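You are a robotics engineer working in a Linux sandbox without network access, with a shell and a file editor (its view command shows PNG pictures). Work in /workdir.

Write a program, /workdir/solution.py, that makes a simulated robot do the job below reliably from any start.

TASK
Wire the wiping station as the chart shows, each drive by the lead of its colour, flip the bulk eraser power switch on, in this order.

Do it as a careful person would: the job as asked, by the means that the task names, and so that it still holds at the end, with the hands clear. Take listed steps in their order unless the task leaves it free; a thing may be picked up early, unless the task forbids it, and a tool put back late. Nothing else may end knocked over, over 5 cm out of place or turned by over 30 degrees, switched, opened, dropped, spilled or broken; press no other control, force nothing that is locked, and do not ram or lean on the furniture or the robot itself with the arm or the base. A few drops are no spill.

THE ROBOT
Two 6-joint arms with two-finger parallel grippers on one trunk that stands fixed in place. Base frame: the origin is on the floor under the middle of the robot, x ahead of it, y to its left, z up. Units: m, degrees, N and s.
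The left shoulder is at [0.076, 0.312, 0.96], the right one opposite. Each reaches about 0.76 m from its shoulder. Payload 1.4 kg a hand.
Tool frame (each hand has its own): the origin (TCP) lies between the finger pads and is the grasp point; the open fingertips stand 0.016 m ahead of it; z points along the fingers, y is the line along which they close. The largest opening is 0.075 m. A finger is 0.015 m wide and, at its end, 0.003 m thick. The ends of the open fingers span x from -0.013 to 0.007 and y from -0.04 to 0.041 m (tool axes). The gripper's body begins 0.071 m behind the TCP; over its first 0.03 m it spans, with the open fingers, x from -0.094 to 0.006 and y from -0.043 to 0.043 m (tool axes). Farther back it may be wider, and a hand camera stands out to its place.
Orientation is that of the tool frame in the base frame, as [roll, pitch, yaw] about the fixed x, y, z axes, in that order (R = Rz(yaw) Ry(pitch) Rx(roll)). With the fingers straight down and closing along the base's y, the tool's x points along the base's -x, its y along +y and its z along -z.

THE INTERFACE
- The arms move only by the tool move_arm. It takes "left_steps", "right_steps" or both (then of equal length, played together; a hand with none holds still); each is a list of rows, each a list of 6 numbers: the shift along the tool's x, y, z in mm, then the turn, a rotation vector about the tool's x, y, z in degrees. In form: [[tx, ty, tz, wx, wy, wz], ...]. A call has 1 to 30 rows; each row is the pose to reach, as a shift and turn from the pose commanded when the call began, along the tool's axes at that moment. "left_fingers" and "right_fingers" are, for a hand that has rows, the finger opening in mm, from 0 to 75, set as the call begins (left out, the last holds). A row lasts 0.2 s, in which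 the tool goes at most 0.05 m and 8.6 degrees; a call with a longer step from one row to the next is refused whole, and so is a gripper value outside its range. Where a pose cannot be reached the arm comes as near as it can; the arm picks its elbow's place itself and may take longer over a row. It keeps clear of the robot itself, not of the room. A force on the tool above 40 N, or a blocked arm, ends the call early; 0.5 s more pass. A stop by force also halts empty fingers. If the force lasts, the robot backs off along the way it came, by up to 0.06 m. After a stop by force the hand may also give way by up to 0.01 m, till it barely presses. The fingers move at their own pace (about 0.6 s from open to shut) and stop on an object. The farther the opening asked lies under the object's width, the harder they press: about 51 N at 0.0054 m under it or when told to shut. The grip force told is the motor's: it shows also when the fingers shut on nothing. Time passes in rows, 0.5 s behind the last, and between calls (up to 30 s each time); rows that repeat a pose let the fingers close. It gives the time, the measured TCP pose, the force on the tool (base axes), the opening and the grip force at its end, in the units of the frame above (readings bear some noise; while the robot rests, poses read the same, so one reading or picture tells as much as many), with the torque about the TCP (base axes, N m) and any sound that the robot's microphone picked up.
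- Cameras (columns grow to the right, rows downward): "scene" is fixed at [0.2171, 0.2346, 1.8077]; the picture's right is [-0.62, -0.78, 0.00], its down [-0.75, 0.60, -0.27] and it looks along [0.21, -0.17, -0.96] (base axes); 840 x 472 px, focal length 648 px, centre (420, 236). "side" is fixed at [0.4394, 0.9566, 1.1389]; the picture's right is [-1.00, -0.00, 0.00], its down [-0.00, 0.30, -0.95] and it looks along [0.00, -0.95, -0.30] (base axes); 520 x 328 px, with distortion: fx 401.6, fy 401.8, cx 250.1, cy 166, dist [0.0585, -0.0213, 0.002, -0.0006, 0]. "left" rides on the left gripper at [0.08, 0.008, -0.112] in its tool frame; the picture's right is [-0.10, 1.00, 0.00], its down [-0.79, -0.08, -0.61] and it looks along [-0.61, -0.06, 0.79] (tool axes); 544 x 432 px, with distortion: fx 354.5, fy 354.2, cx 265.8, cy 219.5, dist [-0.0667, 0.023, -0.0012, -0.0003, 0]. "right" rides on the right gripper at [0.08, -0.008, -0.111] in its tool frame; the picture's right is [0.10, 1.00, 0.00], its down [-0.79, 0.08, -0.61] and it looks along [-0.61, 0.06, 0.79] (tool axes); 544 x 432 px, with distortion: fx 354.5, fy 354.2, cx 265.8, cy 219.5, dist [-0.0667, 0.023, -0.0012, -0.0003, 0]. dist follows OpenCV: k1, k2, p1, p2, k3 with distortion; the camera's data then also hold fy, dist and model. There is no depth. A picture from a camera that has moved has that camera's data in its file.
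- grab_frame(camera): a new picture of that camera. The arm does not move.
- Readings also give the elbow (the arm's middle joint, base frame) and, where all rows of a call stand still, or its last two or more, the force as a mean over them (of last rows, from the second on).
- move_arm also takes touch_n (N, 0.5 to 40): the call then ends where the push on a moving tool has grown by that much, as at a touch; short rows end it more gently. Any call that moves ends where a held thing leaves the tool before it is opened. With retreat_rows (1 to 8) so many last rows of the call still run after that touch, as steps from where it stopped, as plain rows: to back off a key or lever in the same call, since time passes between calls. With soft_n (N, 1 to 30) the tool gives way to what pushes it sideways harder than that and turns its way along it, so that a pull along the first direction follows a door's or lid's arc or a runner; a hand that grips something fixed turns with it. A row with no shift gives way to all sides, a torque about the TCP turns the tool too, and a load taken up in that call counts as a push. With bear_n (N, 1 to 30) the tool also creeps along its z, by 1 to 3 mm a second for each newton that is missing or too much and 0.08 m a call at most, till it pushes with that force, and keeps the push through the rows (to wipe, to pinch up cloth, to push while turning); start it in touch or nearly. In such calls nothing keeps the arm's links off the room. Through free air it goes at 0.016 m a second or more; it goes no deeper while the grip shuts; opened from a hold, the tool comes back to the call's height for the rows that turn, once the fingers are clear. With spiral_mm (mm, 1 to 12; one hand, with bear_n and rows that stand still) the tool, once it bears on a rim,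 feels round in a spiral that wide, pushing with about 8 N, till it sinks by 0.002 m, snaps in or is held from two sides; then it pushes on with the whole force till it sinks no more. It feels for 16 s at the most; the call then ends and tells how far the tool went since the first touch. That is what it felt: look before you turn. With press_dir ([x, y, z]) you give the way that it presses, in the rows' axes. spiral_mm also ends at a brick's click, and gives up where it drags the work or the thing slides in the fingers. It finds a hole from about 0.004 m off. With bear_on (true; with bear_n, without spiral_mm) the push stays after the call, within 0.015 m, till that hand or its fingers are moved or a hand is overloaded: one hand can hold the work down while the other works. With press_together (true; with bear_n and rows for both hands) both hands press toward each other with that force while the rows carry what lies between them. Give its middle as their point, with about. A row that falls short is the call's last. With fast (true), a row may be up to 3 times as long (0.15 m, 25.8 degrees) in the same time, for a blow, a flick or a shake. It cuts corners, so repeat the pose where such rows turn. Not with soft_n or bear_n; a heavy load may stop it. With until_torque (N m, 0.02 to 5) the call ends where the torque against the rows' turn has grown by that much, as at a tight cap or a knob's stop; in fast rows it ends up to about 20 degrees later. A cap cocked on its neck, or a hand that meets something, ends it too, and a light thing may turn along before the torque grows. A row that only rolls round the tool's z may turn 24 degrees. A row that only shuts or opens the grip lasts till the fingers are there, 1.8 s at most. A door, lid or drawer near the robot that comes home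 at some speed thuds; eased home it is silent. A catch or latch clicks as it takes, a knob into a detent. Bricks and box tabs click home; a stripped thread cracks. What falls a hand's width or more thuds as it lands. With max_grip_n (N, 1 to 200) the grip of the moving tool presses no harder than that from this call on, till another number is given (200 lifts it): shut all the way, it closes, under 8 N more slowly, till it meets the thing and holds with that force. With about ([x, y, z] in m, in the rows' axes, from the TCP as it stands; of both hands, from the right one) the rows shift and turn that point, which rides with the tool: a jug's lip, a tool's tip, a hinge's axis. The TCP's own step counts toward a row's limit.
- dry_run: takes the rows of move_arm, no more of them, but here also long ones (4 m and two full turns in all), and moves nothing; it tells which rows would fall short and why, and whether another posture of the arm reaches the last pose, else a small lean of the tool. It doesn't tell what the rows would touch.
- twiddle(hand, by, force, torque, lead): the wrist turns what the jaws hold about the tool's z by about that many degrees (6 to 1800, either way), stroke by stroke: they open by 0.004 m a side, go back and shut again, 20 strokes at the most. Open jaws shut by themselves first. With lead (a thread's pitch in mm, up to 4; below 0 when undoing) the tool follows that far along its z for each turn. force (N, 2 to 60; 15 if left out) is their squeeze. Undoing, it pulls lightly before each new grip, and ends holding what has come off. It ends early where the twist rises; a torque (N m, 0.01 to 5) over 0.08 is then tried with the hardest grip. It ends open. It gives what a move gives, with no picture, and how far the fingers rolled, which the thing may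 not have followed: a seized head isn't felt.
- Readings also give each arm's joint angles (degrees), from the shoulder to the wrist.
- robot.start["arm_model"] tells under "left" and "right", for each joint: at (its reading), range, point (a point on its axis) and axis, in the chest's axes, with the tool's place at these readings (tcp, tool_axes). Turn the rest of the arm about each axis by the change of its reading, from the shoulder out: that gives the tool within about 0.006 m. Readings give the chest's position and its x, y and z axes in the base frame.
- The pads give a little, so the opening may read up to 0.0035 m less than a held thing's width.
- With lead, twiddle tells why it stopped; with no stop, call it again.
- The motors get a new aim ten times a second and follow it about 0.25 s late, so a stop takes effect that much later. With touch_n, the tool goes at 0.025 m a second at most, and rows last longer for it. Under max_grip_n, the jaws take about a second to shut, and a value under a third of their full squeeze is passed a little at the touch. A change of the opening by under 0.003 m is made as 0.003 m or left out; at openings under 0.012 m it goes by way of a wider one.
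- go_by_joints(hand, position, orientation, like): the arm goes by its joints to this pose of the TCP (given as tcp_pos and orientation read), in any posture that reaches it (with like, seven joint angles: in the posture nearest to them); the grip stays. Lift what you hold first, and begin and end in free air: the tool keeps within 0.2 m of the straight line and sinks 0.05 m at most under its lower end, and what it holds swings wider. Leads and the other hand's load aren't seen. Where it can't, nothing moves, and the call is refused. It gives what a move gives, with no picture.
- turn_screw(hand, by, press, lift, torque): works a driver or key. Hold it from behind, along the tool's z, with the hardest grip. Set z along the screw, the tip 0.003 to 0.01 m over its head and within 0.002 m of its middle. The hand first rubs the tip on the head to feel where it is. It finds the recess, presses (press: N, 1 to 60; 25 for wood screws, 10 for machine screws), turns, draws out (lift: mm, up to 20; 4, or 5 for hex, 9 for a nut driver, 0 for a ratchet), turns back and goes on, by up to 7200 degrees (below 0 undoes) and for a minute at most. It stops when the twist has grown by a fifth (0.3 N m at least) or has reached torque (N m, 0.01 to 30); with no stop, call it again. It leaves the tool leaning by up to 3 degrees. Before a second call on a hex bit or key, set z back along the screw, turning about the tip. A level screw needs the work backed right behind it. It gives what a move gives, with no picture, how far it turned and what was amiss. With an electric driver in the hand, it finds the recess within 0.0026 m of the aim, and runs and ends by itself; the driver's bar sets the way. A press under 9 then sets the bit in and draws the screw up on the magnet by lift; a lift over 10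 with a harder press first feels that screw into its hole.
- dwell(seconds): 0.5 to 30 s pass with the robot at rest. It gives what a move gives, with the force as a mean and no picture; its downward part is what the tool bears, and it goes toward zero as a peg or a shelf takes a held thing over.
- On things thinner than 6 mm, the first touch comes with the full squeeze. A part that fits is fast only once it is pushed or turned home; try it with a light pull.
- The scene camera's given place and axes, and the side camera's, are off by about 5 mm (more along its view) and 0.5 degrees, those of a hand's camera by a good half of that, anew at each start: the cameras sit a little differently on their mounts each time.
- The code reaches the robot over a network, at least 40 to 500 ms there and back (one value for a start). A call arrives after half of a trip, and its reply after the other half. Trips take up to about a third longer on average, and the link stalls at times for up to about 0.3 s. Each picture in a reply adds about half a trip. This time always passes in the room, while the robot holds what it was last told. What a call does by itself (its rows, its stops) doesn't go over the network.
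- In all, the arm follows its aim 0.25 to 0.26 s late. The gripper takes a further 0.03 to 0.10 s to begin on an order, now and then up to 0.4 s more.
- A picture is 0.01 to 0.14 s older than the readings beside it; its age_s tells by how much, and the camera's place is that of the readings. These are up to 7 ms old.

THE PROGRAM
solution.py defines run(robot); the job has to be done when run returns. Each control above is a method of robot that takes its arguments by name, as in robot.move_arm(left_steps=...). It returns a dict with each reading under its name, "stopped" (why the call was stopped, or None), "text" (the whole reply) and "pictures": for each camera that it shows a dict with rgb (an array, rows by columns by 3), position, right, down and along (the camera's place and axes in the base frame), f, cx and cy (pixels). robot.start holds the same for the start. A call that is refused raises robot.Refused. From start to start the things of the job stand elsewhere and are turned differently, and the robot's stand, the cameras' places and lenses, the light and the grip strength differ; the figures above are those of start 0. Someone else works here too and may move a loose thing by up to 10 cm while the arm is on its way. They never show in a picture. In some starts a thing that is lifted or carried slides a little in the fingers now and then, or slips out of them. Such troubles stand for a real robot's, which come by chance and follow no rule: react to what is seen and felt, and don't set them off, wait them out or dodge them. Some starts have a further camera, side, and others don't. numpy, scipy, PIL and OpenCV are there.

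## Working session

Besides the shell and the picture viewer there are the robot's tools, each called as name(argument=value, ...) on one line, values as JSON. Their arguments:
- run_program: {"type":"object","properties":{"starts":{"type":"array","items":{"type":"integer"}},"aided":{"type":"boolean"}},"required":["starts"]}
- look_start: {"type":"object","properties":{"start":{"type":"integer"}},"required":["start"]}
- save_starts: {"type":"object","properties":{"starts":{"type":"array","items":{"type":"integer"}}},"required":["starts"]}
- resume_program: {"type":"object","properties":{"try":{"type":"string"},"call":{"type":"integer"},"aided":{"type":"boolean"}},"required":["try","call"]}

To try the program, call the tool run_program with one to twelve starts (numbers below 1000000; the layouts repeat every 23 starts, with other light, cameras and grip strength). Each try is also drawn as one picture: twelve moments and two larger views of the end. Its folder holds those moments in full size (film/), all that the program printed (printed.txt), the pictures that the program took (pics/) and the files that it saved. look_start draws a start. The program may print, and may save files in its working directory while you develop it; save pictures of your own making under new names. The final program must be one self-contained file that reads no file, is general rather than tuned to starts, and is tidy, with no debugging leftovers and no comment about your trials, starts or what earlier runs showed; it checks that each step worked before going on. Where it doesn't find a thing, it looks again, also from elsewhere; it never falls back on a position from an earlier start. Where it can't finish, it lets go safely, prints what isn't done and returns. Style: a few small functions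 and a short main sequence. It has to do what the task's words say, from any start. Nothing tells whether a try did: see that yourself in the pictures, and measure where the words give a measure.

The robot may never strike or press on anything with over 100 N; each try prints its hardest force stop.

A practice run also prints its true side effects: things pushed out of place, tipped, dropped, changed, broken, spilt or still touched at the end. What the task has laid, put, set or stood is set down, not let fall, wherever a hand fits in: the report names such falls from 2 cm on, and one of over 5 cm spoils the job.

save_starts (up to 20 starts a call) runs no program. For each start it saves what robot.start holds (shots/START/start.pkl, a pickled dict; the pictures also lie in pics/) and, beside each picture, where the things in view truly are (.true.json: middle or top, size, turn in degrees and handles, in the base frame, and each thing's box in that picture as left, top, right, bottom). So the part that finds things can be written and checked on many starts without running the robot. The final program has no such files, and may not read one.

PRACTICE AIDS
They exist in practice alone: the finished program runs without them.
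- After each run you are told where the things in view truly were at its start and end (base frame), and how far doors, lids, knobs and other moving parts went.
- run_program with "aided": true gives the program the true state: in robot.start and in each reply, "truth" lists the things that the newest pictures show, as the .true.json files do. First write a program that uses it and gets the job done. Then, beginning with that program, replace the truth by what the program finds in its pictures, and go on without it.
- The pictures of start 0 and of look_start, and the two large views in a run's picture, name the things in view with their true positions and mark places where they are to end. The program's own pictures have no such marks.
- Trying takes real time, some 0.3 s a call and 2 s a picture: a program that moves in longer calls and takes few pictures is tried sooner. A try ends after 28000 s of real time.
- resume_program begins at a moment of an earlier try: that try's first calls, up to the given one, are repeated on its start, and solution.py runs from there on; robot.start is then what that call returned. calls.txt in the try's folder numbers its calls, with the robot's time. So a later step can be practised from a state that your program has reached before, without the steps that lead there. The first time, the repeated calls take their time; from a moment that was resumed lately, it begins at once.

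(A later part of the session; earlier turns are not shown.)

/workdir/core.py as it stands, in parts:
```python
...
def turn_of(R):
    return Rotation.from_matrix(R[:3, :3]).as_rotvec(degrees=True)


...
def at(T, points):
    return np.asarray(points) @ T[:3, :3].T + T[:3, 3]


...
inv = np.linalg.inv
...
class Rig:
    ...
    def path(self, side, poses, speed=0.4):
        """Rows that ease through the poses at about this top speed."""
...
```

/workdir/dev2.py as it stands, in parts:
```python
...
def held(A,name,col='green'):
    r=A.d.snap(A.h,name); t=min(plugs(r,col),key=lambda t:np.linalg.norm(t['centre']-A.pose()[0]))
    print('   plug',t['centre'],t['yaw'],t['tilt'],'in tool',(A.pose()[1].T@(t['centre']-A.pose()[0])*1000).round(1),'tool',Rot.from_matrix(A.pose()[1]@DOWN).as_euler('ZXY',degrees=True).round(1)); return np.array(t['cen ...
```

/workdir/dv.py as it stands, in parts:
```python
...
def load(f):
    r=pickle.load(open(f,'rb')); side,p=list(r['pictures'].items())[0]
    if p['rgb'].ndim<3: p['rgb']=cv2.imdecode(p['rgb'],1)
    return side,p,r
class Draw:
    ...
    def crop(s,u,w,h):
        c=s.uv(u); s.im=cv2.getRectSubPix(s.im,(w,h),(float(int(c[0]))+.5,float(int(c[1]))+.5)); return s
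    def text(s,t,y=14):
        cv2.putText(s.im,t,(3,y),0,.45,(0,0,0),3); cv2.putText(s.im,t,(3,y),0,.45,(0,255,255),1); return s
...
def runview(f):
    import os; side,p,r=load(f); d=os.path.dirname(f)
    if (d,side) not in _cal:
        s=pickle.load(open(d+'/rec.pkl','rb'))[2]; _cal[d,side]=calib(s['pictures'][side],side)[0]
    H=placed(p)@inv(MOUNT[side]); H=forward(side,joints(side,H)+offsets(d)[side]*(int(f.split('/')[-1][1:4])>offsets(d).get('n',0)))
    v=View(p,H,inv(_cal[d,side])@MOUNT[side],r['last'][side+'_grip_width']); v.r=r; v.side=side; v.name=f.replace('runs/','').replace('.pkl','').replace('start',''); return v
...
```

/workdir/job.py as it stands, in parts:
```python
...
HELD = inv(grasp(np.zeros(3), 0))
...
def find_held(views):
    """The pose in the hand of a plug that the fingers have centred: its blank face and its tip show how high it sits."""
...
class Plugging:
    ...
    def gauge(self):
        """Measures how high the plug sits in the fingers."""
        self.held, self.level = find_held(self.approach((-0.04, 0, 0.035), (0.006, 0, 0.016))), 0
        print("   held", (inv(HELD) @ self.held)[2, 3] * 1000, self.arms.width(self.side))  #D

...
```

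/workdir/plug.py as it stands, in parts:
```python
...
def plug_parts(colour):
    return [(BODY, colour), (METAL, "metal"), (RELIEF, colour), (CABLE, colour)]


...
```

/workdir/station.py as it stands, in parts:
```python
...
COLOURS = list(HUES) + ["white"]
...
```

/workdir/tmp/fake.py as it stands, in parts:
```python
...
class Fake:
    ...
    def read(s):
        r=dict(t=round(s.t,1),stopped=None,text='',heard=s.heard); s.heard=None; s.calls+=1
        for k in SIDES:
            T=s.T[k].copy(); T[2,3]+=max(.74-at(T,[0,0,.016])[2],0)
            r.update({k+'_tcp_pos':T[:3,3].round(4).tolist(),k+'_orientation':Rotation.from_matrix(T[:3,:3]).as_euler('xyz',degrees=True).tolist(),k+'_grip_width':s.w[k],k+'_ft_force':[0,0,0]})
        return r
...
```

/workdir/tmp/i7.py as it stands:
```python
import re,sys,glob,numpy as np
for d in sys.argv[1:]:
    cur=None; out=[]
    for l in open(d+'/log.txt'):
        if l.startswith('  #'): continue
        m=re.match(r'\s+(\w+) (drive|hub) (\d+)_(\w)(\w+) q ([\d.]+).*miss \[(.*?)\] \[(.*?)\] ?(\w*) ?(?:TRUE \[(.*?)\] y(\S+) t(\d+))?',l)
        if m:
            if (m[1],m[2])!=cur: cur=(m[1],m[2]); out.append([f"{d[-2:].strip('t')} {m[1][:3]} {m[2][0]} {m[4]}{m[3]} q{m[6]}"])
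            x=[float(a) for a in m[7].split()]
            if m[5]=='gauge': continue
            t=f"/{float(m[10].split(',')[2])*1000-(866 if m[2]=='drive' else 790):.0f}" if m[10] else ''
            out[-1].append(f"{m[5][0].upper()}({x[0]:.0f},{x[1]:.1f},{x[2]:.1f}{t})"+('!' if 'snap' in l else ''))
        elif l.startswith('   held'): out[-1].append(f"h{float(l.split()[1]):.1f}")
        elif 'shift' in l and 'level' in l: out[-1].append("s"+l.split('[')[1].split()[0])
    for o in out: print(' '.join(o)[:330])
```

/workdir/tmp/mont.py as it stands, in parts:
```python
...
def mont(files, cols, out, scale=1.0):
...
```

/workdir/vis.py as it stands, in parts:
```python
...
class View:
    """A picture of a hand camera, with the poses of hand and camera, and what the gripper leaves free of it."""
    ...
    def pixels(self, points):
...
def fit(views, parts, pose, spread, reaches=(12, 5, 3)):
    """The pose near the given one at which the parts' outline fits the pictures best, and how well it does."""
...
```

View /workdir/tmp/a.png

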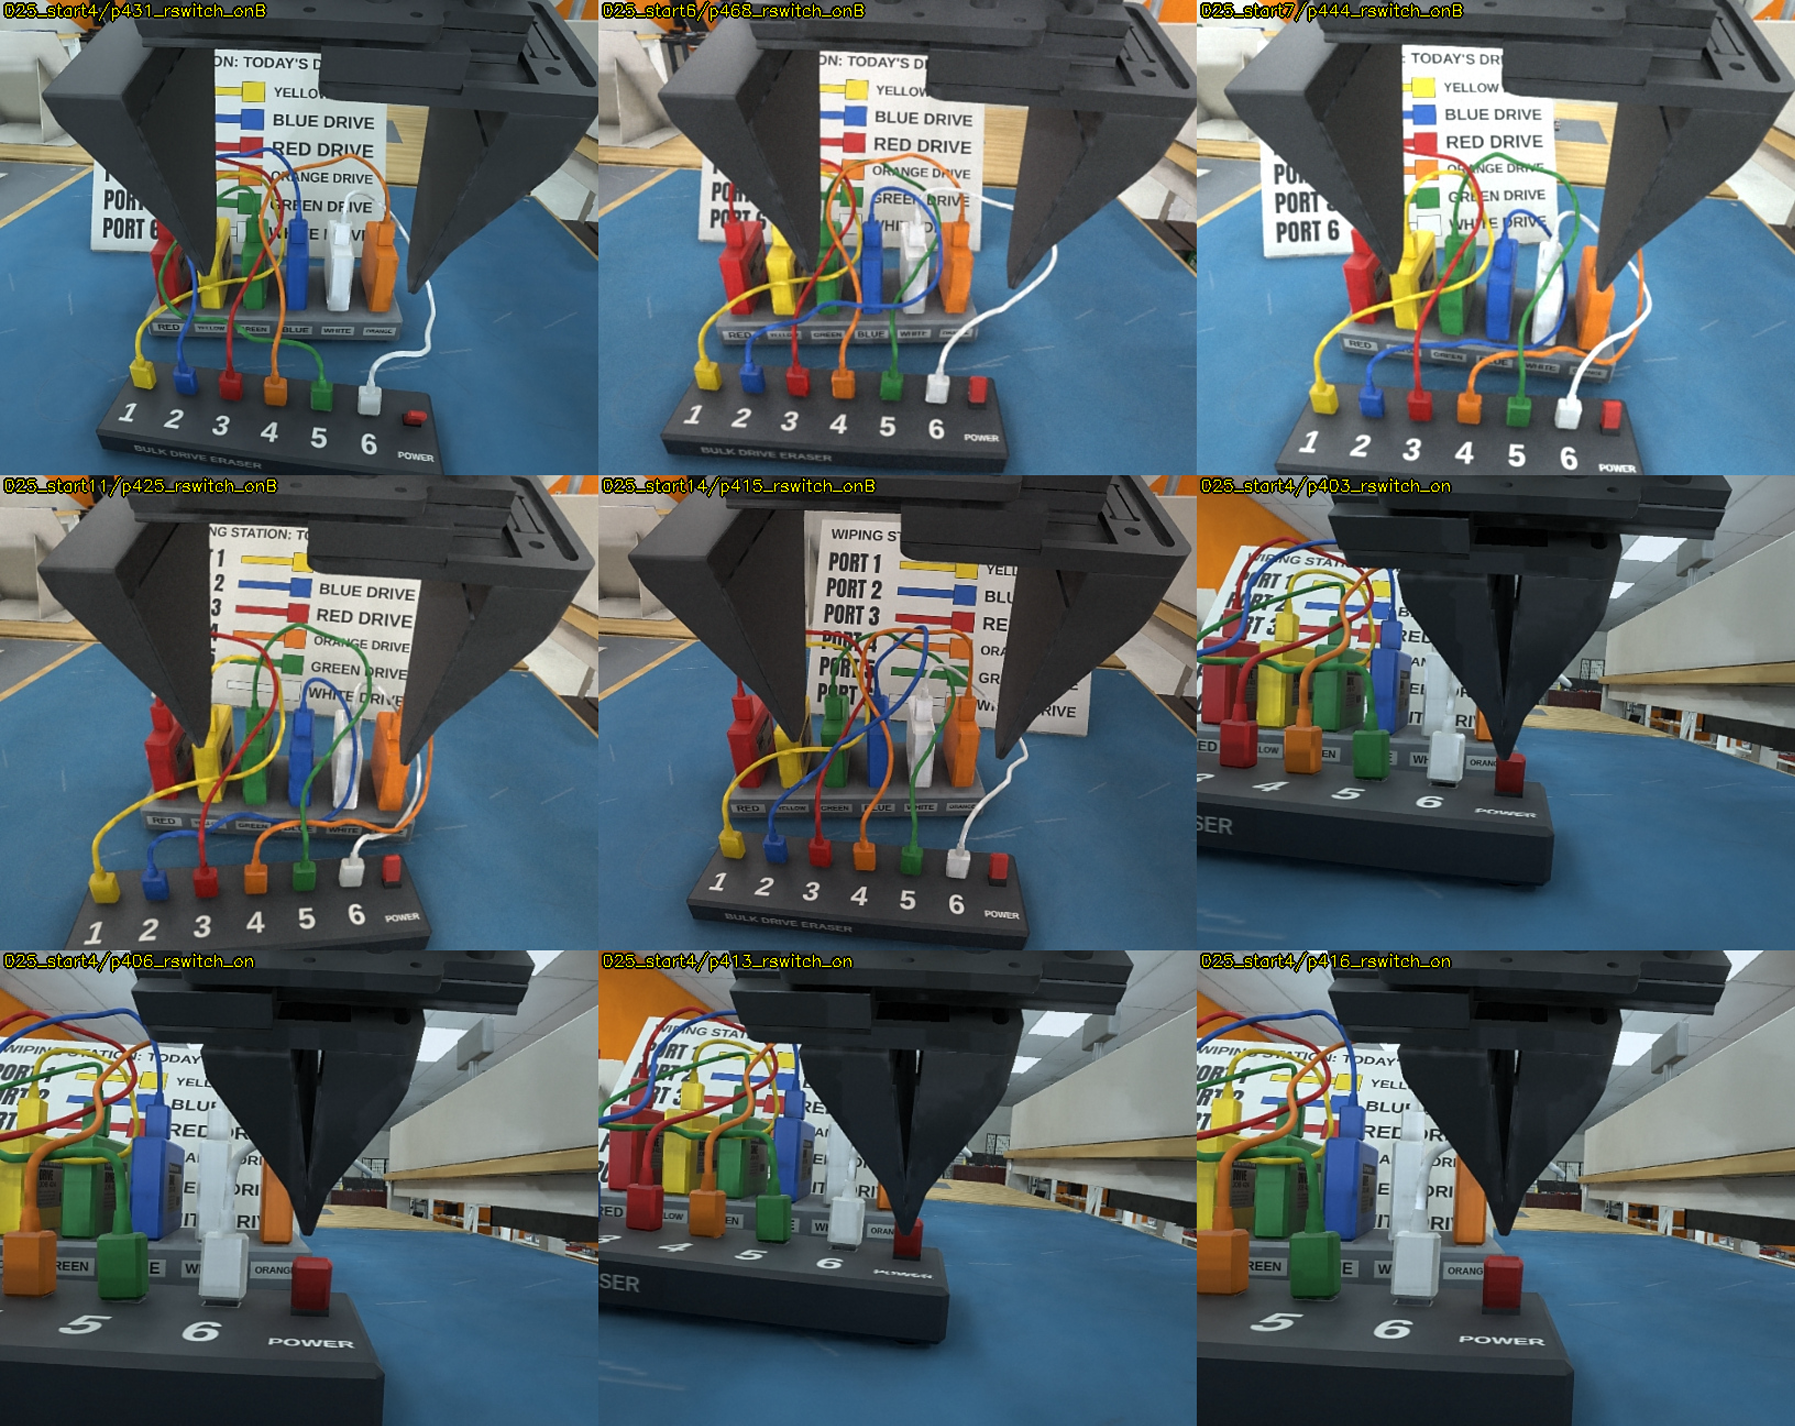

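```bash
cd /workdir; python3 - <<'E'
s=open('tmp/i7.py').read()
s=s.replace("""        elif l.startswith('   held')""","""        elif l.startswith(('HIGHER','PULL')): out[-1].append(l[0]+l[1].lower())
        elif l.startswith('SEAT') and 'snap' in l: out[-1].append('!')
        elif l.startswith('   held')""").replace("for o in out: print(' '.join(o)[:330])","""for o in out:
        t=' '.join(o)
        if os.environ.get('ALL') or 'Pu' in t or 'Hi' in t or t.count(' S(')>1 or t.count(' D(')>1: print(t[:int(os.environ.get('W',420))])""").replace('import re,','import os,re,').replace("{m[5][0].upper()}(","{m[5][0].upper()}(")
open('tmp/i7.py','w').write(s)
E
python3 tmp/i7.py runs/025_start{1,2,3,4,5,6,7,10,11,12,14} runs/025_start15 | grep -v 'U(' | head -42
```

```text
1 whi h r075 q0.92 h-2.9 L(6,-1.1,0.8/0) s7.4 D(-6,-2.5,-0.5/-1) L(-4,-0.5,-4.1/-4) S(-3,-0.0,-6.6/-6) S(-3,-0.2,-6.8/-6) S(-2,-0.3,-8.9/-8) !
1 blu h r152 q0.86 h-8.7 L(6,-1.8,0.7/0) s5.1 L(6,1.4,-0.0/0) L(6,1.1,-0.1/0) D(-4,0.2,-2.9/-3) S(-5,0.2,-3.1/-3) S(-5,-0.0,-3.1/-3) S(-5,-0.0,-3.3/-3) S(-6,0.0,-3.5/-3) S(-18,-0.1,-13.0/-2) Pu h13.3 L(8,1.7,3.6/-10) D(-2,4.4,5.4/-10) L(8,0.3,4.7/-10) D(-5,3.9,4.2/-10) L(7,2.0,3.1/-10) L(7,1.3,3.6/-10) D(-5,2.9,4.3/-10) L(6,0.1,4.9/-10) D(-5,2.6,6.0/-10) Pu h13.1 L(9,-1.1,2.5/-10) D(-5,1.5,4.6/-10) L(6,-0.6,4.1/-10) 
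2 whi h r285 q0.72 h-2.5 L(11,-2.4,-0.3/0) s-1.5 L(5,-1.1,0.3/0) D(-2,-0.5,-4.5/-3) S(-4,0.0,-4.3/-3) S(-2,-0.1,-4.7/-3) S(-4,0.2,-4.9/-3) Hi S(-3,-1.5,-6.6/-5) !
2 blu d l342 q0.75 h-6.1 L(12,3.3,-1.4/-1) L(6,0.8,-1.3/0) D(-4,1.8,-1.3/0) L(5,0.6,-1.4/0) S(7,-0.4,1.7/3) Pu h-5.9 L(10,0.6,-1.3/-1) s-7.4 D(-4,1.7,0.1/0) L(5,0.1,-1.3/-2) D(5,0.3,-2.0/-3) S(5,-0.0,-4.3/-5) S(5,-0.1,-4.4/-5) S(5,-0.1,-4.8/-5) S(5,-0.1,-5.0/-6) S(5,-0.1,-6.9/-7) Pu Pu
3 yel h r323 q0.86 h1.7 L(9,0.6,-1.9/0) S(8,1.2,0.6/2) Pu Pu h1.9 L(8,0.9,-1.5/0) S(8,0.7,-1.0/0) Pu h1.9 L(9,-0.5,-1.8/0) S(9,0.8,2.1/3) Pu
3 yel h r387 q0.85 h2.7 L(2,-39.5,25.2/22) L(2,-38.9,26.5/23) L(2,-38.3,27.3/24) L(2,-38.2,27.5/25) L(2,-38.0,27.7/25) Pu Pu h2.5 L(-4,-44.2,28.1/25) L(-4,-44.1,29.8/27) L(-4,-43.4,32.8/29) L(-4,-42.6,34.2/31) L(-4,-42.1,35.4/32) Pu h-5.3 L(-4,-43.9,16.5/21) L(-4,-43.8,16.4/21) L(-4,-43.7,16.3/21) L(-3,-43.6,16.3/21) L(-3,-43.0,16.3/21) Pu
4 whi h r259 q0.77 h-4.3 L(7,-1.4,-0.3/0) s-0.8 L(6,1.4,0.0/0) L(7,-0.6,-0.1/0) D(-2,-1.3,-2.3/-3) S(-2,-0.1,-4.3/-3) S(-2,-1.3,-2.2/-3) S(-2,0.0,-6.2/-5) S(-2,-1.3,-4.5/-6) S(-2,-1.0,-6.2/-7) Pu Pu
4 blu h l387 q0.71 h-5.1 L(9,0.7,-0.7/0) s-4. D(-1,1.1,-2.7/-3) S(-3,1.5,-3.5/-4) S(-6,1.1,-5.4/-5) !
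5 blu d l183 q1.00 h2.9 L(8,1.4,-0.9/0) s-9. L(5,0.6,-1.9/-2) S(5,0.3,-1.0/-1) Pu Pu h2.9 L(9,0.3,-1.0/0) s-9. L(5,0.7,-1.9/-2) S(5,0.4,-0.8/-1) Pu Pu h3.1 L(8,-0.6,-1.0/0) s-8.9 L(6,0.1,-1.7/-2) S(6,0.2,-1.3/-2) S(5,0.5,-1.2/-2) Pu h-9.7 L(7,2.2,-6.3/-4) S(5,2.9,-6.6/-4) S(4,4.1,-6.5/-4) Pu Pu h-10.5 L(7,2.7,-6.9/-3) S(6,3.3,-7.5/-4) Pu Pu h-11.3 L(9,0.4,-7.8/-3) S(7,1.4,-8.2/-4) S(4,2.9,-8.1/-4) S(3,4.3,-8.2/-4) Pu
7 yel h r273 q0.83 h3.5 L(7,1.4,0.8/0) s8.7 L(10,-0.2,-0.4/0) D(-7,-0.9,1.4/0) L(6,-0.8,1.3/0) D(-6,-1.9,1.6/0) L(9,-0.6,-0.8/0) D(-8,-2.0,-1.6/0) S(-8,-1.7,-1.1/0) Pu h2.3 L(6,0.0,-1.5/0) S(6,1.2,0.5/2) Pu h3.1 L(9,-1.2,-1.8/-2) !
7 gre h r360 q0.72 h1.3 L(9,-0.2,-0.8/0) s-7.2 D(-2,-0.6,-3.7/-3) S(-2,-1.1,-7.4/-7) Hi !
10 yel h r127 q0.81 h-3.9 L(17,-11.3,-0.4/0) s-1.7 L(9,0.2,-0.0/0) D(5,0.2,-1.9/-3) S(6,-0.3,-2.8/-3) S(5,-0.0,-7.7/-7) S(5,-0.2,-8.7/-8) !
10 red d l199 q0.92 h8.7 L(7,1.7,0.7/0) s8.5 L(6,-0.9,0.0/0) D(-6,1.2,-2.2/-2) S(-5,1.0,-1.6/-3) S(-5,1.0,-1.8/-3) S(-4,0.9,-1.9/-3) S(-5,1.3,-2.2/-2) S(-11,2.9,-2.6/-2) Pu h9.1 L(9,-0.1,1.0/0) s8.5 L(6,2.2,-0.0/0) L(6,2.1,-0.1/0) L(8,1.3,0.0/0) D(-6,2.9,-2.0/-2) S(-6,2.6,-1.4/-3) S(-6,2.5,-1.4/-3) S(-6,2.5,-1.5/-3) S(-6,2.8,-1.7/-3) S(-6,3.2,-1.9/-2) Pu h9.3 L(9,-3.0,1.0/0) s8.5 L(3,-0.4,-1.8/-2) S(3,-0.5,-1.6/-3) S
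10 red h r294 q0.88 h-9.3 L(20,-2.3,-2.5/0) L(9,0.0,-2.6/0) S(17,-3.3,1.0/3) Pu h-9.1 L(8,1.5,-2.2/0) S(19,-2.9,1.5/3) Pu h-9.1 L(8,-1.7,-4.6/0) S(16,0.3,4.6/7) Pu
10 red h r376 q0.90 h-10.3 L(22,2.4,-1.5/-2) L(9,0.2,-2.2/-3) S(9,0.0,-2.0/-3) S(9,-0.3,-3.1/-4) S(9,-0.3,-3.4/-4) S(9,-0.4,-3.0/-3) S(9,-0.4,-3.6/-4) Pu h-10.9 L(8,-4.6,-1.6/-2) L(5,0.2,-1.7/-2) S(16,-5.7,0.0/0) Pu h-10.7 L(10,0.0,-2.7/-3) S(10,-0.3,-3.8/-4) S(10,-0.3,-4.0/-4) S(20,2.0,6.3/6) Pu
11 yel h r247 q0.83 h-0.3 L(10,-5.2,-6.2/0) L(8,-4.9,-6.2/0) L(5,-0.9,-6.1/0) S(4,4.5,-5.8/0) Pu h-0.3 L(6,10.4,-1.0/0) s-8.4 L(9,1.8,-0.1/0) D(-1,3.0,-1.4/-1) L(7,-1.3,-0.1/0) L(7,0.3,-0.2/0) D(-1,2.4,-1.1/-1) L(7,-0.2,-0.3/0) D(-9,3.1,-1.1/0) Pu h-0.1 L(9,-1.5,-1.3/-1) s-8.9 L(10,-0.8,0.1/0) D(-1,2.1,0.1/-1) L(4,0.7,0.3/0) L(6,1.1,0.3/0) L(6,-0.6,0.2/0) D(-1,-2.4,-2.9/-4) !
12 yel h r077 q0.87 h-3.9 L(9,-0.5,0.2/0) s2.2 D(-3,3.5,0.1/-1) L(8,-0.8,0.0/0) D(-1,0.7,-3.6/-4) !
12 blu d l380 q0.89 h-1.3 L(7,2.0,-1.5/0) S(7,1.6,-0.3/0) Pu Pu h-1.1 L(9,2.2,-1.4/-1) S(9,2.2,-1.1/0) Pu Pu h-1.3 L(8,-1.4,-1.6/0) S(7,-0.9,-1.2/0) Pu Pu h-3.9 L(8,1.2,1.3/-2) s8.6 L(8,-0.3,-0.1/-2) D(-5,-0.2,-2.4/-5) S(-5,-0.2,-2.6/-5) S(-5,-0.2,-2.9/-5) S(-5,-0.2,-2.9/-5) S(-6,-0.1,-2.0/-4) S(-6,-0.2,-2.0/-4) Pu h-10.9 L(6,4.7,-5.8/-2) L(6,0.1,-5.9/-2) S(5,0.4,-6.4/-3) S(4,0.9,-6.4/-3) S(4,0.4,-2.7/1) S(-1,1.7,-11
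14 whi d l242 q0.85 h-1.5 L(9,-0.8,-0.1/0) s0. D(-1,-2.0,-0.0/-1) L(6,1.8,-0.1/0) L(6,1.2,-0.1/0) L(8,-0.5,-0.2/0) D(2,-0.2,-2.8/-3) !
15 whi h r087 q0.76 h-11.3 L(10,-2.0,0.3/0) s2.7 L(7,0.8,0.0/0) D(0,-0.9,-2.3/-3) S(-1,-1.2,-3.8/-5) S(-0,-1.2,-4.2/-5) S(-0,-1.2,-4.7/-5) S(-1,-1.1,-4.9/-6) S(-1,-1.1,-5.3/-6) Pu Pu
15 blu d l217 q0.17 h-8.5 L(-5,6.8,-26.6/-31) L(2,1.1,-26.7/-31) L(3,1.7,-23.3/-28) L(4,0.1,-24.2/-29) L(3,-0.6,-26.4/-31) Pu h-8.5 L(6,0.6,-24.4/-29) L(4,1.1,-25.6/-30) L(4,0.1,-24.3/-29) L(6,0.3,-26.4/-31) L(4,2.0,-27.0/-31) Pu h-8.5 L(5,-0.8,-26.1/-31) L(3,0.1,-25.8/-30) L(3,-0.7,-25.8/-30) L(7,-1.7,-24.0/-29) L(3,-0.3,-24.6/-29) Pu h-5.9 L(-6,6.7,-24.9/-25) L(4,1.4,-25.6/-28) L(2,1.4,-25.5/-28) L(6,-1.3,-24.6/-27
```

```bash
cd /workdir; cat > tmp/c1.py <<'E'
import re,sys,glob,numpy as np,pickle
a=lambda s:np.array([float(x) for x in s.replace(',',' ').split()])
rows=[]
for d in sys.argv[1:]:
    last={}; k=0; hang=[]; cur=None
    for l in open(d+'/log.txt'):
        if l.startswith('plan'): k=0
        m=re.match(r'\s+hang \[(.*?)\].* (\d+_\w+) ?(?:TRUE \[(.*?)\] y(\S+) t(\d+))?',l)
        if m: hang.append(m)
        m=re.match(r'\s+cross \[(.*?)\] (\S+) \[(.*?)\] (\S+)',l)
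        if m: cross=m
        m=re.match(r'CAUGHT (\S+) (\S+) (\d+)_(\w)\w+ \[(.*?)\] \[(.*?)\] ?(?:TRUE \[(.*?)\] y(\S+) t(\d+))?',l)
        if m:
            k+=1
            r=dict(d=d,n=m[3],side=m[4],k=k,w=float(m[1]),h=float(m[2]),est=a(m[5]),rot=a(m[6]),true=a(m[7]) if m[7] else None,ttilt=m[9],cross=a(cross[1]),head=float(cross[2]),tilt=a(cross[3]),miss=float(cross[4]),pre=a(hang[-1][3]) if hang[-1][3] else None,pre0=a(hang[-2][3]) if hang[-2][3] else None,pretilt=hang[-1][5],shift=0,depth=None,z0=None)
            rows.append(r); last[m[4]]=r
        m=re.match(r'\s+(\w+) (drive|hub) (\d+)_(\w)(\w+) q ([\d.]+).*miss \[(.*?)\] \[(.*?)\] ?(\w*) ?(?:TRUE \[(.*?)\] y(\S+) t(\d+))?',l)
        if m and m[5]!='unplug':
            cur=last[m[4]]; x=a(m[7])
            if m[5]=='gauge': cur['g']=cur.get('g',0)+1; cur['end']=m[2]; cur['col']=m[1]
            if cur['g']==2:
                if m[5]=='land' and cur['z0'] is None: cur['z0']=x[2]; cur['gt']=m[12]
                if m[5] in('land','draw_back') and x[2]<-1.8 and cur['depth'] is None and (cur['shift'] or x[2]<-3): cur['depth']=cur['shift']-x[0]-1; cur['et']=m[12]
        if l.startswith('   held') and cur['g']==2: cur['h2']=float(l.split()[1])
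        if 'shift' in l and 'level' in l and cur['g']==2: cur['shift']=float(l.split('[')[1].split()[0])
pickle.dump(rows,open('tmp/catches.pkl','wb'))
np.set_printoptions(precision=0,suppress=True)
for r in rows:
    if 'h2' in r and (abs(r['h2']+2)>4.5 or abs(r['z0'])>1.1 or abs(r['depth'] or 0)>6):
        f=lambda v:'' if v is None else v
        print(r['d'][14:],r['n'],r['side'],r['k'],r['col'][:3],r['end'][0],'hd',r['head'],r['tilt'][:2],'miss',r['miss'],'est',r['est'],'h',r['h'],round(r['h2'],1),'z0',r['z0'],'dep',r['depth'] and round(r['depth']),'| err',f(None if r['pre'] is None else (r['cross']-r['pre'])*1e3),'mv',f(None if r['pre'] is None or r['true'] is None else (r['true']-r['pre'])*1e3),'t',r['pretilt'],r['ttilt'],r['gt'],r.get('et'))
np.set_printoptions(precision=1)
for k in (1,2):
  for s in 'lr':
    R=[r for r in rows if r['k']==k and r['side']==s and 'h2' in r]
    st=lambda v:f"{np.mean(v,0).round(1)}±{np.std(v,0).round(1)}"
    print(k,s,len(R),'h',st([r['h2'] for r in R]),'z0',st([r['z0'] for r in R if r['z0']>-3]),'depth',st([r['depth'] for r in R if r['depth'] is not None]),'est',st([r['est'] for r in R]))
E
python3 tmp/c1.py runs/025_start*
```

```text
1 060 r 2 whi h hd 44.0 [10.  1.] miss 5.0 est [-1. -1. -2.] h -2.9 -2.9 z0 0.8 dep 11 | err [-10. -15.   1.] mv [-1.  1.  1.] t 9 9 1 6
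1 137 r 2 blu h hd 36.0 [ 9. -1.] miss 0.3 est [-2.  0. -4.] h -8.7 -8.7 z0 0.7 dep 9 | err [ -8. -17.   5.] mv [ 2. -2. -1.] t 8 8 1 6
1 467 r 1 red h hd 45.0 [ 5. -1.] miss 0.3 est [-2. -2. -2.] h -6.5 -6.5 z0 -0.1 dep -1 | err [ -5. -12.   1.] mv [ 0.  0. -2.] t 4 4 0 1
10 100 r 1 yel h hd 47.0 [3. 0.] miss 3.0 est [-5.  0. -0.] h -4.5 -3.9 z0 -0.4 dep -8 | err [12.  3.  2.] mv [ 0.  0. -2.] t 4 4 1 1
10 186 r 1 red h hd 42.0 [ 4. -2.] miss 2.7 est [-12.  10.  -4.] h -9.5 -9.3 z0 -2.5 dep None | err [12.  3.  2.] mv [ 6. -8. -2.] t 4 2 1 None
10 196 l 2 red d hd -31.0 [-8. -3.] miss 0.8 est [-2. -1. -4.] h 7.7 8.7 z0 0.7 dep 13 | err [ 26. -15.  -8.] mv [-2. -1.  1.] t 6 8 3 3
10 357 r 5 red h hd 35.0 [ 16. -40.] miss 2.7 est [-16.   4.  -9.] h -10.1 -10.3 z0 -1.5 dep None | err [12.  0.  2.] mv [ 3. -5. -2.] t 44 44 27 None
11 158 l 1 blu d hd -43.0 [-4. -3.] miss 0.6 est [-4.  0. -2.] h -1.7 -1.5 z0 -0.8 dep -8 | err [ 3. -4. -1.] mv [ 1.  1. -2.] t 4 4 1 2
11 222 r 1 yel h hd 49.0 [ 4. -3.] miss 1.1 est [-4.  2.  1.] h -0.3 -0.3 z0 -6.2 dep -11 | err [ 3.  4. -0.] mv [ 1.  0. -2.] t 4 4 1 1
11 321 r 1 gre h hd 48.0 [ 4. -2.] miss 3.7 est [-5.  2.  0.] h -3.1 -3.3 z0 -3.7 dep -11 | err [2. 4. 0.] mv [ 1. -2. -3.] t 4 4 0 0
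11 376 r 1 red h hd 43.0 [ 4. -2.] miss 1.3 est [-4.  2.  2.] h -0.5 -0.7 z0 -0.9 dep -8 | err [ 2.  3. -0.] mv [ 1. -2. -3.] t 4 4 1 1
12 140 l 2 gre d hd -47.0 [-8. -1.] miss 4.6 est [-4.  0. -6.] h -6.5 -6.5 z0 0.1 dep -1 | err [ 5. 12.  1.] mv [1. 0. 0.] t 7 8 0 1
12 367 l 1 blu d hd -47.0 [-2. -3.] miss 2.1 est [-3.  0. -2.] h -1.7 -1.3 z0 -1.5 dep None | err [13.  3. -2.] mv [ 0.  1. -3.] t 4 3 1 None
12 431 l 3 blu d hd -63.0 [-21. -36.] miss 3.4 est [-3. -2. -4.] h -9.9 -3.9 z0 1.3 dep 13 | err [ 3. 13.  1.] mv [ 1.  0. -2.] t 44 43 27 28
14 239 r 2 whi h hd 25.0 [10.  2.] miss 1.1 est [-3.  1. -3.] h -3.1 -3.1 z0 -2.5 dep None | err [ 8. -5.  1.] mv [ 1. -1.  0.] t 10 10 4 None
14 294 l 1 ora h hd -37.0 [-16.  -0.] miss 2.5 est [-4. -1. -2.] h -7.3 -6.9 z0 -0.6 dep -2 | err  mv  t None None None None
15 050 l 1 whi d hd -39.0 [-4.  2.] miss 0.0 est [-4. -1. -2.] h -8.3 -8.3 z0 1.1 dep 6 | err [-7. 12.  4.] mv [ 1.  0. -2.] t 4 5 3 2
15 070 r 2 whi h hd 30.0 [11.  3.] miss 1.2 est [-6.  1. -3.] h -11.1 -11.3 z0 0.3 dep 2 | err [-1. -5.  3.] mv [ 5. -7. -2.] t 11 10 4 4
15 204 l 1 blu d hd -40.0 [-4. -1.] miss 3.7 est [-4. -1. -3.] h -8.5 -8.5 z0 -26.6 dep 4 | err [-0.  7.  3.] mv [ 0.  1. -2.] t 4 3 5 5
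15 271 l 3 blu d hd -92.0 [-15. -39.] miss 1.8 est [-3. -1. -4.] h -8.9 -5.9 z0 -24.9 dep 5 | err [-1.  6.  0.] mv [0. 0. 0.] t 42 42 25 25
15 328 l 4 blu d hd -92.0 [-14. -43.] miss 2.9 est [-1. -1.  1.] h -5.9 -3.1 z0 -24.6 dep 5 | err [-2. 13.  3.] mv [-1.  0.  1.] t 45 45 28 28
15 397 l 5 blu d hd -91.0 [-15. -42.] miss 1.3 est [-3. -1. -3.] h -6.7 -6.1 z0 -25.6 dep 6 | err [-5.  5.  2.] mv [-3.  0.  2.] t 45 45 28 28
15 454 l 6 blu d hd -93.0 [-15. -42.] miss 2.5 est [-1.  0. -1.] h -7.1 -6.1 z0 -25.5 dep 5 | err [-2. 14.  3.] mv [-3. -1.  2.] t 45 46 29 29
2 045 r 1 yel h hd 46.0 [3. 1.] miss 1.1 est [-4.  0.  1.] h -0.1 -0.5 z0 -1.5 dep None | err [-6. 10.  1.] mv [-1.  0. -1.] t 3 3 2 None
2 059 l 2 yel d hd -27.0 [-5.  0.] miss 4.8 est [-4.  0. -5.] h -2.9 -2.9 z0 -2.6 dep None | err [-9. 10.  2.] mv [0. 0. 0.] t 5 5 3 None
2 164 r 1 red h hd 41.0 [ 4. -1.] miss 0.8 est [-4.  1.  1.] h -1.7 -1.7 z0 -0.8 dep -6 | err [-6. 11.  1.] mv [ 0. -1. -2.] t 4 4 1 1
2 192 l 3 red d hd -51.0 [-7. -0.] miss 4.3 est [-3. -0. -1.] h -0.1 -0.1 z0 -1.8 dep None | err [-8.  9.  1.] mv [0. 3. 0.] t 7 7 2 None
2 252 l 2 whi d hd -43.0 [-3.  1.] miss 3.9 est [-3. -1. -2.] h -10.1 -1.5 z0 -0.6 dep -6 | err [-8.  9.  1.] mv [1. 2. 0.] t 4 4 2 1
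2 329 l 1 blu d hd -44.0 [-3.  0.] miss 1.0 est [-8. -5. -4.] h -6.5 -6.1 z0 -1.4 dep None | err [-7.  8.  1.] mv [ 2.  5. -3.] t 3 3 3 None
3 045 l 1 whi d hd -44.0 [-3. -2.] miss 2.8 est [-3.  1. -3.] h -7.9 -7.5 z0 -0.5 dep -5 | err [ 7. -6.  1.] mv [-2. -1. -3.] t 4 4 0 1
3 112 l 1 ora h hd -46.0 [-3. -1.] miss 3.3 est [-4.  0. -2.] h -7.5 -7.5 z0 -0.3 dep -2 | err  mv  t None None None None
3 298 r 1 yel h hd 48.0 [ 3. -1.] miss 4.0 est [-3. -1.  2.] h 1.7 1.7 z0 -1.9 dep None | err [ 7. -7. -1.] mv [ 0. -1. -1.] t 3 3 0 None
3 370 r 3 yel h hd 16.0 [ 11. -39.] miss 3.0 est [-3.  0. -2.] h 2.7 2.7 z0 25.2 dep None | err [ 6. -7. -2.] mv [ 1. -1.  0.] t 41 41 30 None
4 045 r 1 yel h hd 50.0 [ 4. -3.] miss 1.6 est [-4. -0. -2.] h -5.5 -5.5 z0 -2.0 dep None | err [8. 0. 2.] mv [ 1. -1. -2.] t 4 4 0 None
4 230 l 1 whi d hd -45.0 [-4.  2.] miss 1.9 est [-3. -0. -1.] h -6.9 -6.9 z0 0.2 dep 1 | err [ 3. -0.  5.] mv [-1. -1. -3.] t 4 4 2 2
5 170 l 1 blu d hd -49.0 [-3. -5.] miss 1.6 est [-2.  0. -0.] h 2.9 2.9 z0 -0.9 dep -15 | err [12. -2. -3.] mv [ 1.  1. -1.] t 4 3 2 2
5 229 l 3 blu d hd -75.0 [-21. -39.] miss 0.4 est [-4. -1. -2.] h -11.9 -9.7 z0 -6.3 dep -8 | err [-0. 12.  4.] mv [-2. -1.  1.] t 46 49 33 33
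6 128 l 2 gre d hd -30.0 [-9. -2.] miss 3.5 est [-3.  0. -5.] h -7.9 -6.7 z0 0.7 dep 2 | err [-1. 11.  3.] mv [ 2.  2. -1.] t 9 9 2 1
6 352 r 2 whi h hd 38.0 [ 8. -0.] miss 4.5 est [-5.  1. -1.] h 0.1 0.1 z0 -1.9 dep None | err [ 1.  5. -1.] mv [ 2. -1.  0.] t 9 8 2 None
7 244 r 1 yel h hd 41.0 [4. 1.] miss 1.8 est [-4.  1.  0.] h 0.3 3.5 z0 0.8 dep None | err [-1. -9.  1.] mv [ 1. -2. -2.] t 4 3 2 None
7 331 r 1 gre h hd 44.0 [ 4. -1.] miss 0.6 est [-4.  1.  2.] h 0.9 1.3 z0 -0.8 dep -7 | err [-1. -9.  2.] mv [ 2. -2. -2.] t 4 3 1 1
7 395 r 1 red h hd 42.0 [ 4. -2.] miss 1.8 est [-4.  1.  1.] h -1.5 -1.3 z0 -1.3 dep -9 | err [-1. -9.  2.] mv [ 1. -2. -3.] t 4 4 1 0
1 l 32 h -4.5±2.3 z0 -0.3±0.5 depth -1.6±4.0 est [-3.  -0.4 -0.9]±[1.5 1.8 1.4]
1 r 28 h -2.4±2.8 z0 -0.7±0.7 depth -4.1±3.5 est [-3.9  0.9  0.1]±[1.8 2.2 1.7]
2 l 28 h -2.6±2.7 z0 0.0±0.6 depth 0.2±3.1 est [-2.8 -0.4 -2.9]±[0.8 0.7 1.3]
2 r 29 h -2.7±2.7 z0 -0.3±0.7 depth -0.7±3.7 est [-3.6  0.9 -2.2]±[1.2 0.9 1.3]
```

```bash
cd /workdir; cat > tmp/c2.py <<'E'
import sys,re; sys.path.insert(0,'/workdir')
from dv import *
from job import *
R=pickle.load(open('tmp/catches.pkl','rb'))
ims=[]
for r in R:
    if (r['d'][14:],r['n']) in [tuple(x.split('/')) for x in sys.argv[1:]]:
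        v=runview(glob.glob(f"{r['d']}/p{r['n']}_*")[0]); D=Draw(v,3,.7).crop(v.pixels(at(v.hand@HELD,[0,0,0.002])),230,480)
        D.text(f"{r['d'][14:]}/{r['n']} h{r['h2']:.0f} d{r['depth'] or 99:.0f} z{r['z0']}"); ims.append(D.im)
mont(ims,8,'tmp/a.png',1)
E
python3 tmp/c2.py 1/060 1/137 1/467 10/186 10/196 11/222 11/321 12/367 15/070 2/252 3/298 5/170 7/244 7/395 4/230 6/128
```

```text
(no output)
```

View /workdir/tmp/a.png

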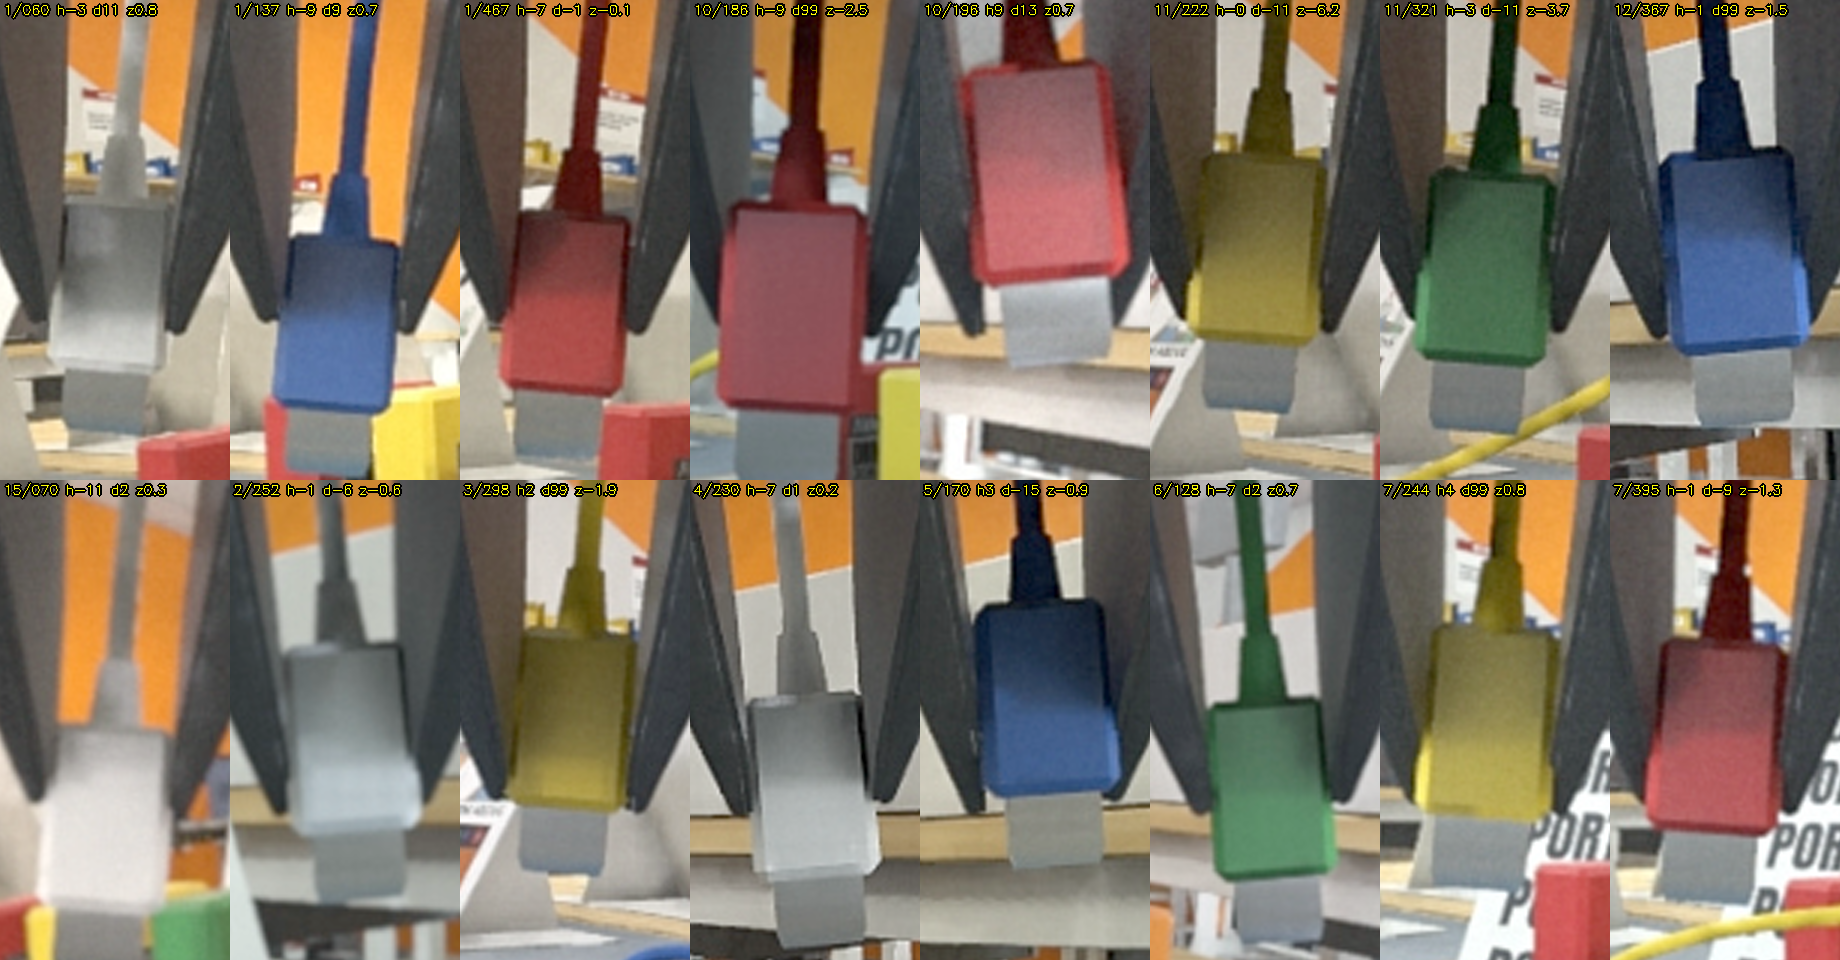

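```bash
cd /workdir; cat > tmp/c3.py <<'E'
import sys,re; sys.path.insert(0,'/workdir')
from dv import *
from job import *
R=[r for r in pickle.load(open('tmp/catches.pkl','rb')) if 'h2' in r and (r['ttilt'] is None or int(r['ttilt'])<20) and r['z0']>-10]
out=[]
for r in R:
    d=r['d']; n=int(r['n']); g=[f for f in sorted(glob.glob(f"{d}/p*_{r['side']}gauge.pkl")) if int(f.split('/p')[1][:3])>n][:2]
    V=[runview(f) for f in glob.glob(f"{d}/p{r['n']}_*")+g]
    for v in V: v.r=None
    out.append((r,V))
pickle.dump([(r,[(v.name,v.hand,v.eye,np.uint8(v.rgb),{k:x for k,x in v.lens.items() if k!='rgb'}) for v in V]) for r,V in out],open('tmp/held.pkl','wb')); print(len(out))
E
python3 tmp/c3.py; cat > tmp/c4.py <<'E'
import sys,re; sys.path.insert(0,'/workdir')
from dv import *
from job import *
def data():
    for r,V in pickle.load(open('tmp/held.pkl','rb')):
        W=[]
        for name,hand,eye,rgb,lens in V:
            v=View(dict(lens,rgb=rgb),np.eye(4),inv(hand)@eye); v.name=name; W.append(v)
        yield r,W
if __name__=='__main__':
  res=[]
  for r,V in data():
    e=[]
    for v in V:
        T,q=fit([v],plug_parts(r['col'])[:3],find_held([v]),[.008,.0007,.002,1,2,.5],(8,4,3,2)); e.append(np.r_[(inv(HELD)@T)[:3,3]*1e3,turn_of(inv(HELD)@T),q])
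    res.append((r,np.array(e)))
  pickle.dump(res,open('tmp/heldfit.pkl','wb'))
  for col in COLOURS:
    A=[(r,e) for r,e in res if r['col']==col]
    print(col,' '.join(f"{r['depth'] if r['depth'] is None else round(r['depth'])}:{e[0,0]:.0f},{e[1,0]:.0f},{e[2,0]:.0f}" for r,e in A))
    x=np.array([e[:,0]-r['depth'] for r,e in A if r['depth'] is not None]); print('   err',np.median(x,0).round(1),(1.48*np.median(abs(x-np.median(x,0)),0)).round(1))
E
time python3 tmp/c4.py
```

```text
121
red -1:0,-0,0 -1:-2,-3,-3 None:-16,-15,-16 13:-9,-7,-10 1:2,1,2 -8:-8,-8,-8 0:1,0,-1 -5:-4,-4,-4 2:0,0,0 -2:-2,-3,-3 -1:-3,-3,-3 -6:-6,-0,-6 None:-6,-7,-6 -2:-1,-2,-2 1:-0,0,-1 -5:-6,-6,-6 0:-2,-2,-2 -1:-1,-2,-2 -1:-2,-2,-1 -2:-3,-3,1 0:-1,-1,-1 -9:-8,-10,-9 2:1,1,1
   err [-0.4 -0.5 -0.6] [1.1 0.4 1.2]
orange -2:-4,-4,-4 3:2,2,1 -1:-1,-1,-2 -3:-5,-5,-5 -3:-4,-4,-3 -3:-3,-3,-4 -2:-3,-3,-3 -1:-2,-2,-2 4:3,4,4 -1:-0,0,-0 None:-12,-12,-12 -5:-4,-4,-4 -2:-3,-3,-3 -1:-2,-3,-3 -5:-7,-6,-6 2:0,-0,-0 -3:-5,-4,-4 -2:-2,-3,-3 -3:-3,-3,-3 -1:-1,-2,-2 -2:-3,-3,-4 -6:-5,-6,-7
   err [-0.8 -1.  -0.7] [0.8 1.  1.1]
yellow 0:-1,-0,0 1:-1,-1,-3 -8:-8,-8,-8 0:-0,-0,1 -11:-9,-8,-8 0:-1,-1,-0 2:3,3,3 0:-2,-1,-2 -3:-2,-3,-3 -1:-3,-3,-3 None:-4,6,-2 None:-4,-4,-5 None:-3,-3,2 -2:-4,-4,-3 None:-7,-8,-8 0:-3,-2,-3 -5:-4,-6,-5 4:3,3,3 None:-9,-10,-6 0:-0,-0,-1
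   err [-0.8 -1.  -0.8] [1.4 1.  1.6]
green -5:-2,-3,-4 -2:-0,0,1 -11:-9,-10,-9 -1:-1,-0,-1 -2:-0,-1,-1 -1:-1,-1,-1 0:-1,-1,-1 -1:-2,-2,-2 0:-1,-1,-1 -2:-0,-2,-1 -3:-5,-5,-5 -2:-3,-4,-3 -4:-4,-5,-5 2:3,2,3 -7:-6,-3,-4 1:1,1,1
   err [-0.1 -0.1 -0.3] [1.4 1.  1.5]
blue 2:1,1,0 9:5,5,5 -8:-8,-9,-8 -5:-5,-5,-6 None:-12,-13,-13 1:-1,-1,-0 -4:-4,-4,-4 None:-12,-12,-12 -3:2,-3,-2 -1:-3,-2,-2 -3:2,-3,-3 -4:-7,-7,-6 0:-2,-2,-3 -15:-15,-15,-15 0:0,-0,-1 2:6,0,1 1:-0,0,0 -4:-6,-6,-5
   err [-1.  -1.1 -0.9] [1.7 1.2 0.6]
white -5:-7,-6,9 11:6,10,11 0:5,5,4 -4:-6,-3,5 -3:-3,-2,1 -3:1,-1,7 None:-3,-3,1 None:2,12,12 6:7,4,11 2:-1,-1,-2 -6:-6,-3,-5 0:-5,10,-5 -5:-6,-0,9 1:5,14,15 1:-0,5,4 0:-2,-2,-3 1:-2,16,-0 1:1,15,7 1:0,6,15 None:2,2,1 -1:-2,3,14 -1:-4,10,1
   err [-1.3  4.   4.5] [1.7 6.5 7.5]
real	0m17.452s
user	0m17.278s
sys	0m0.360s
```

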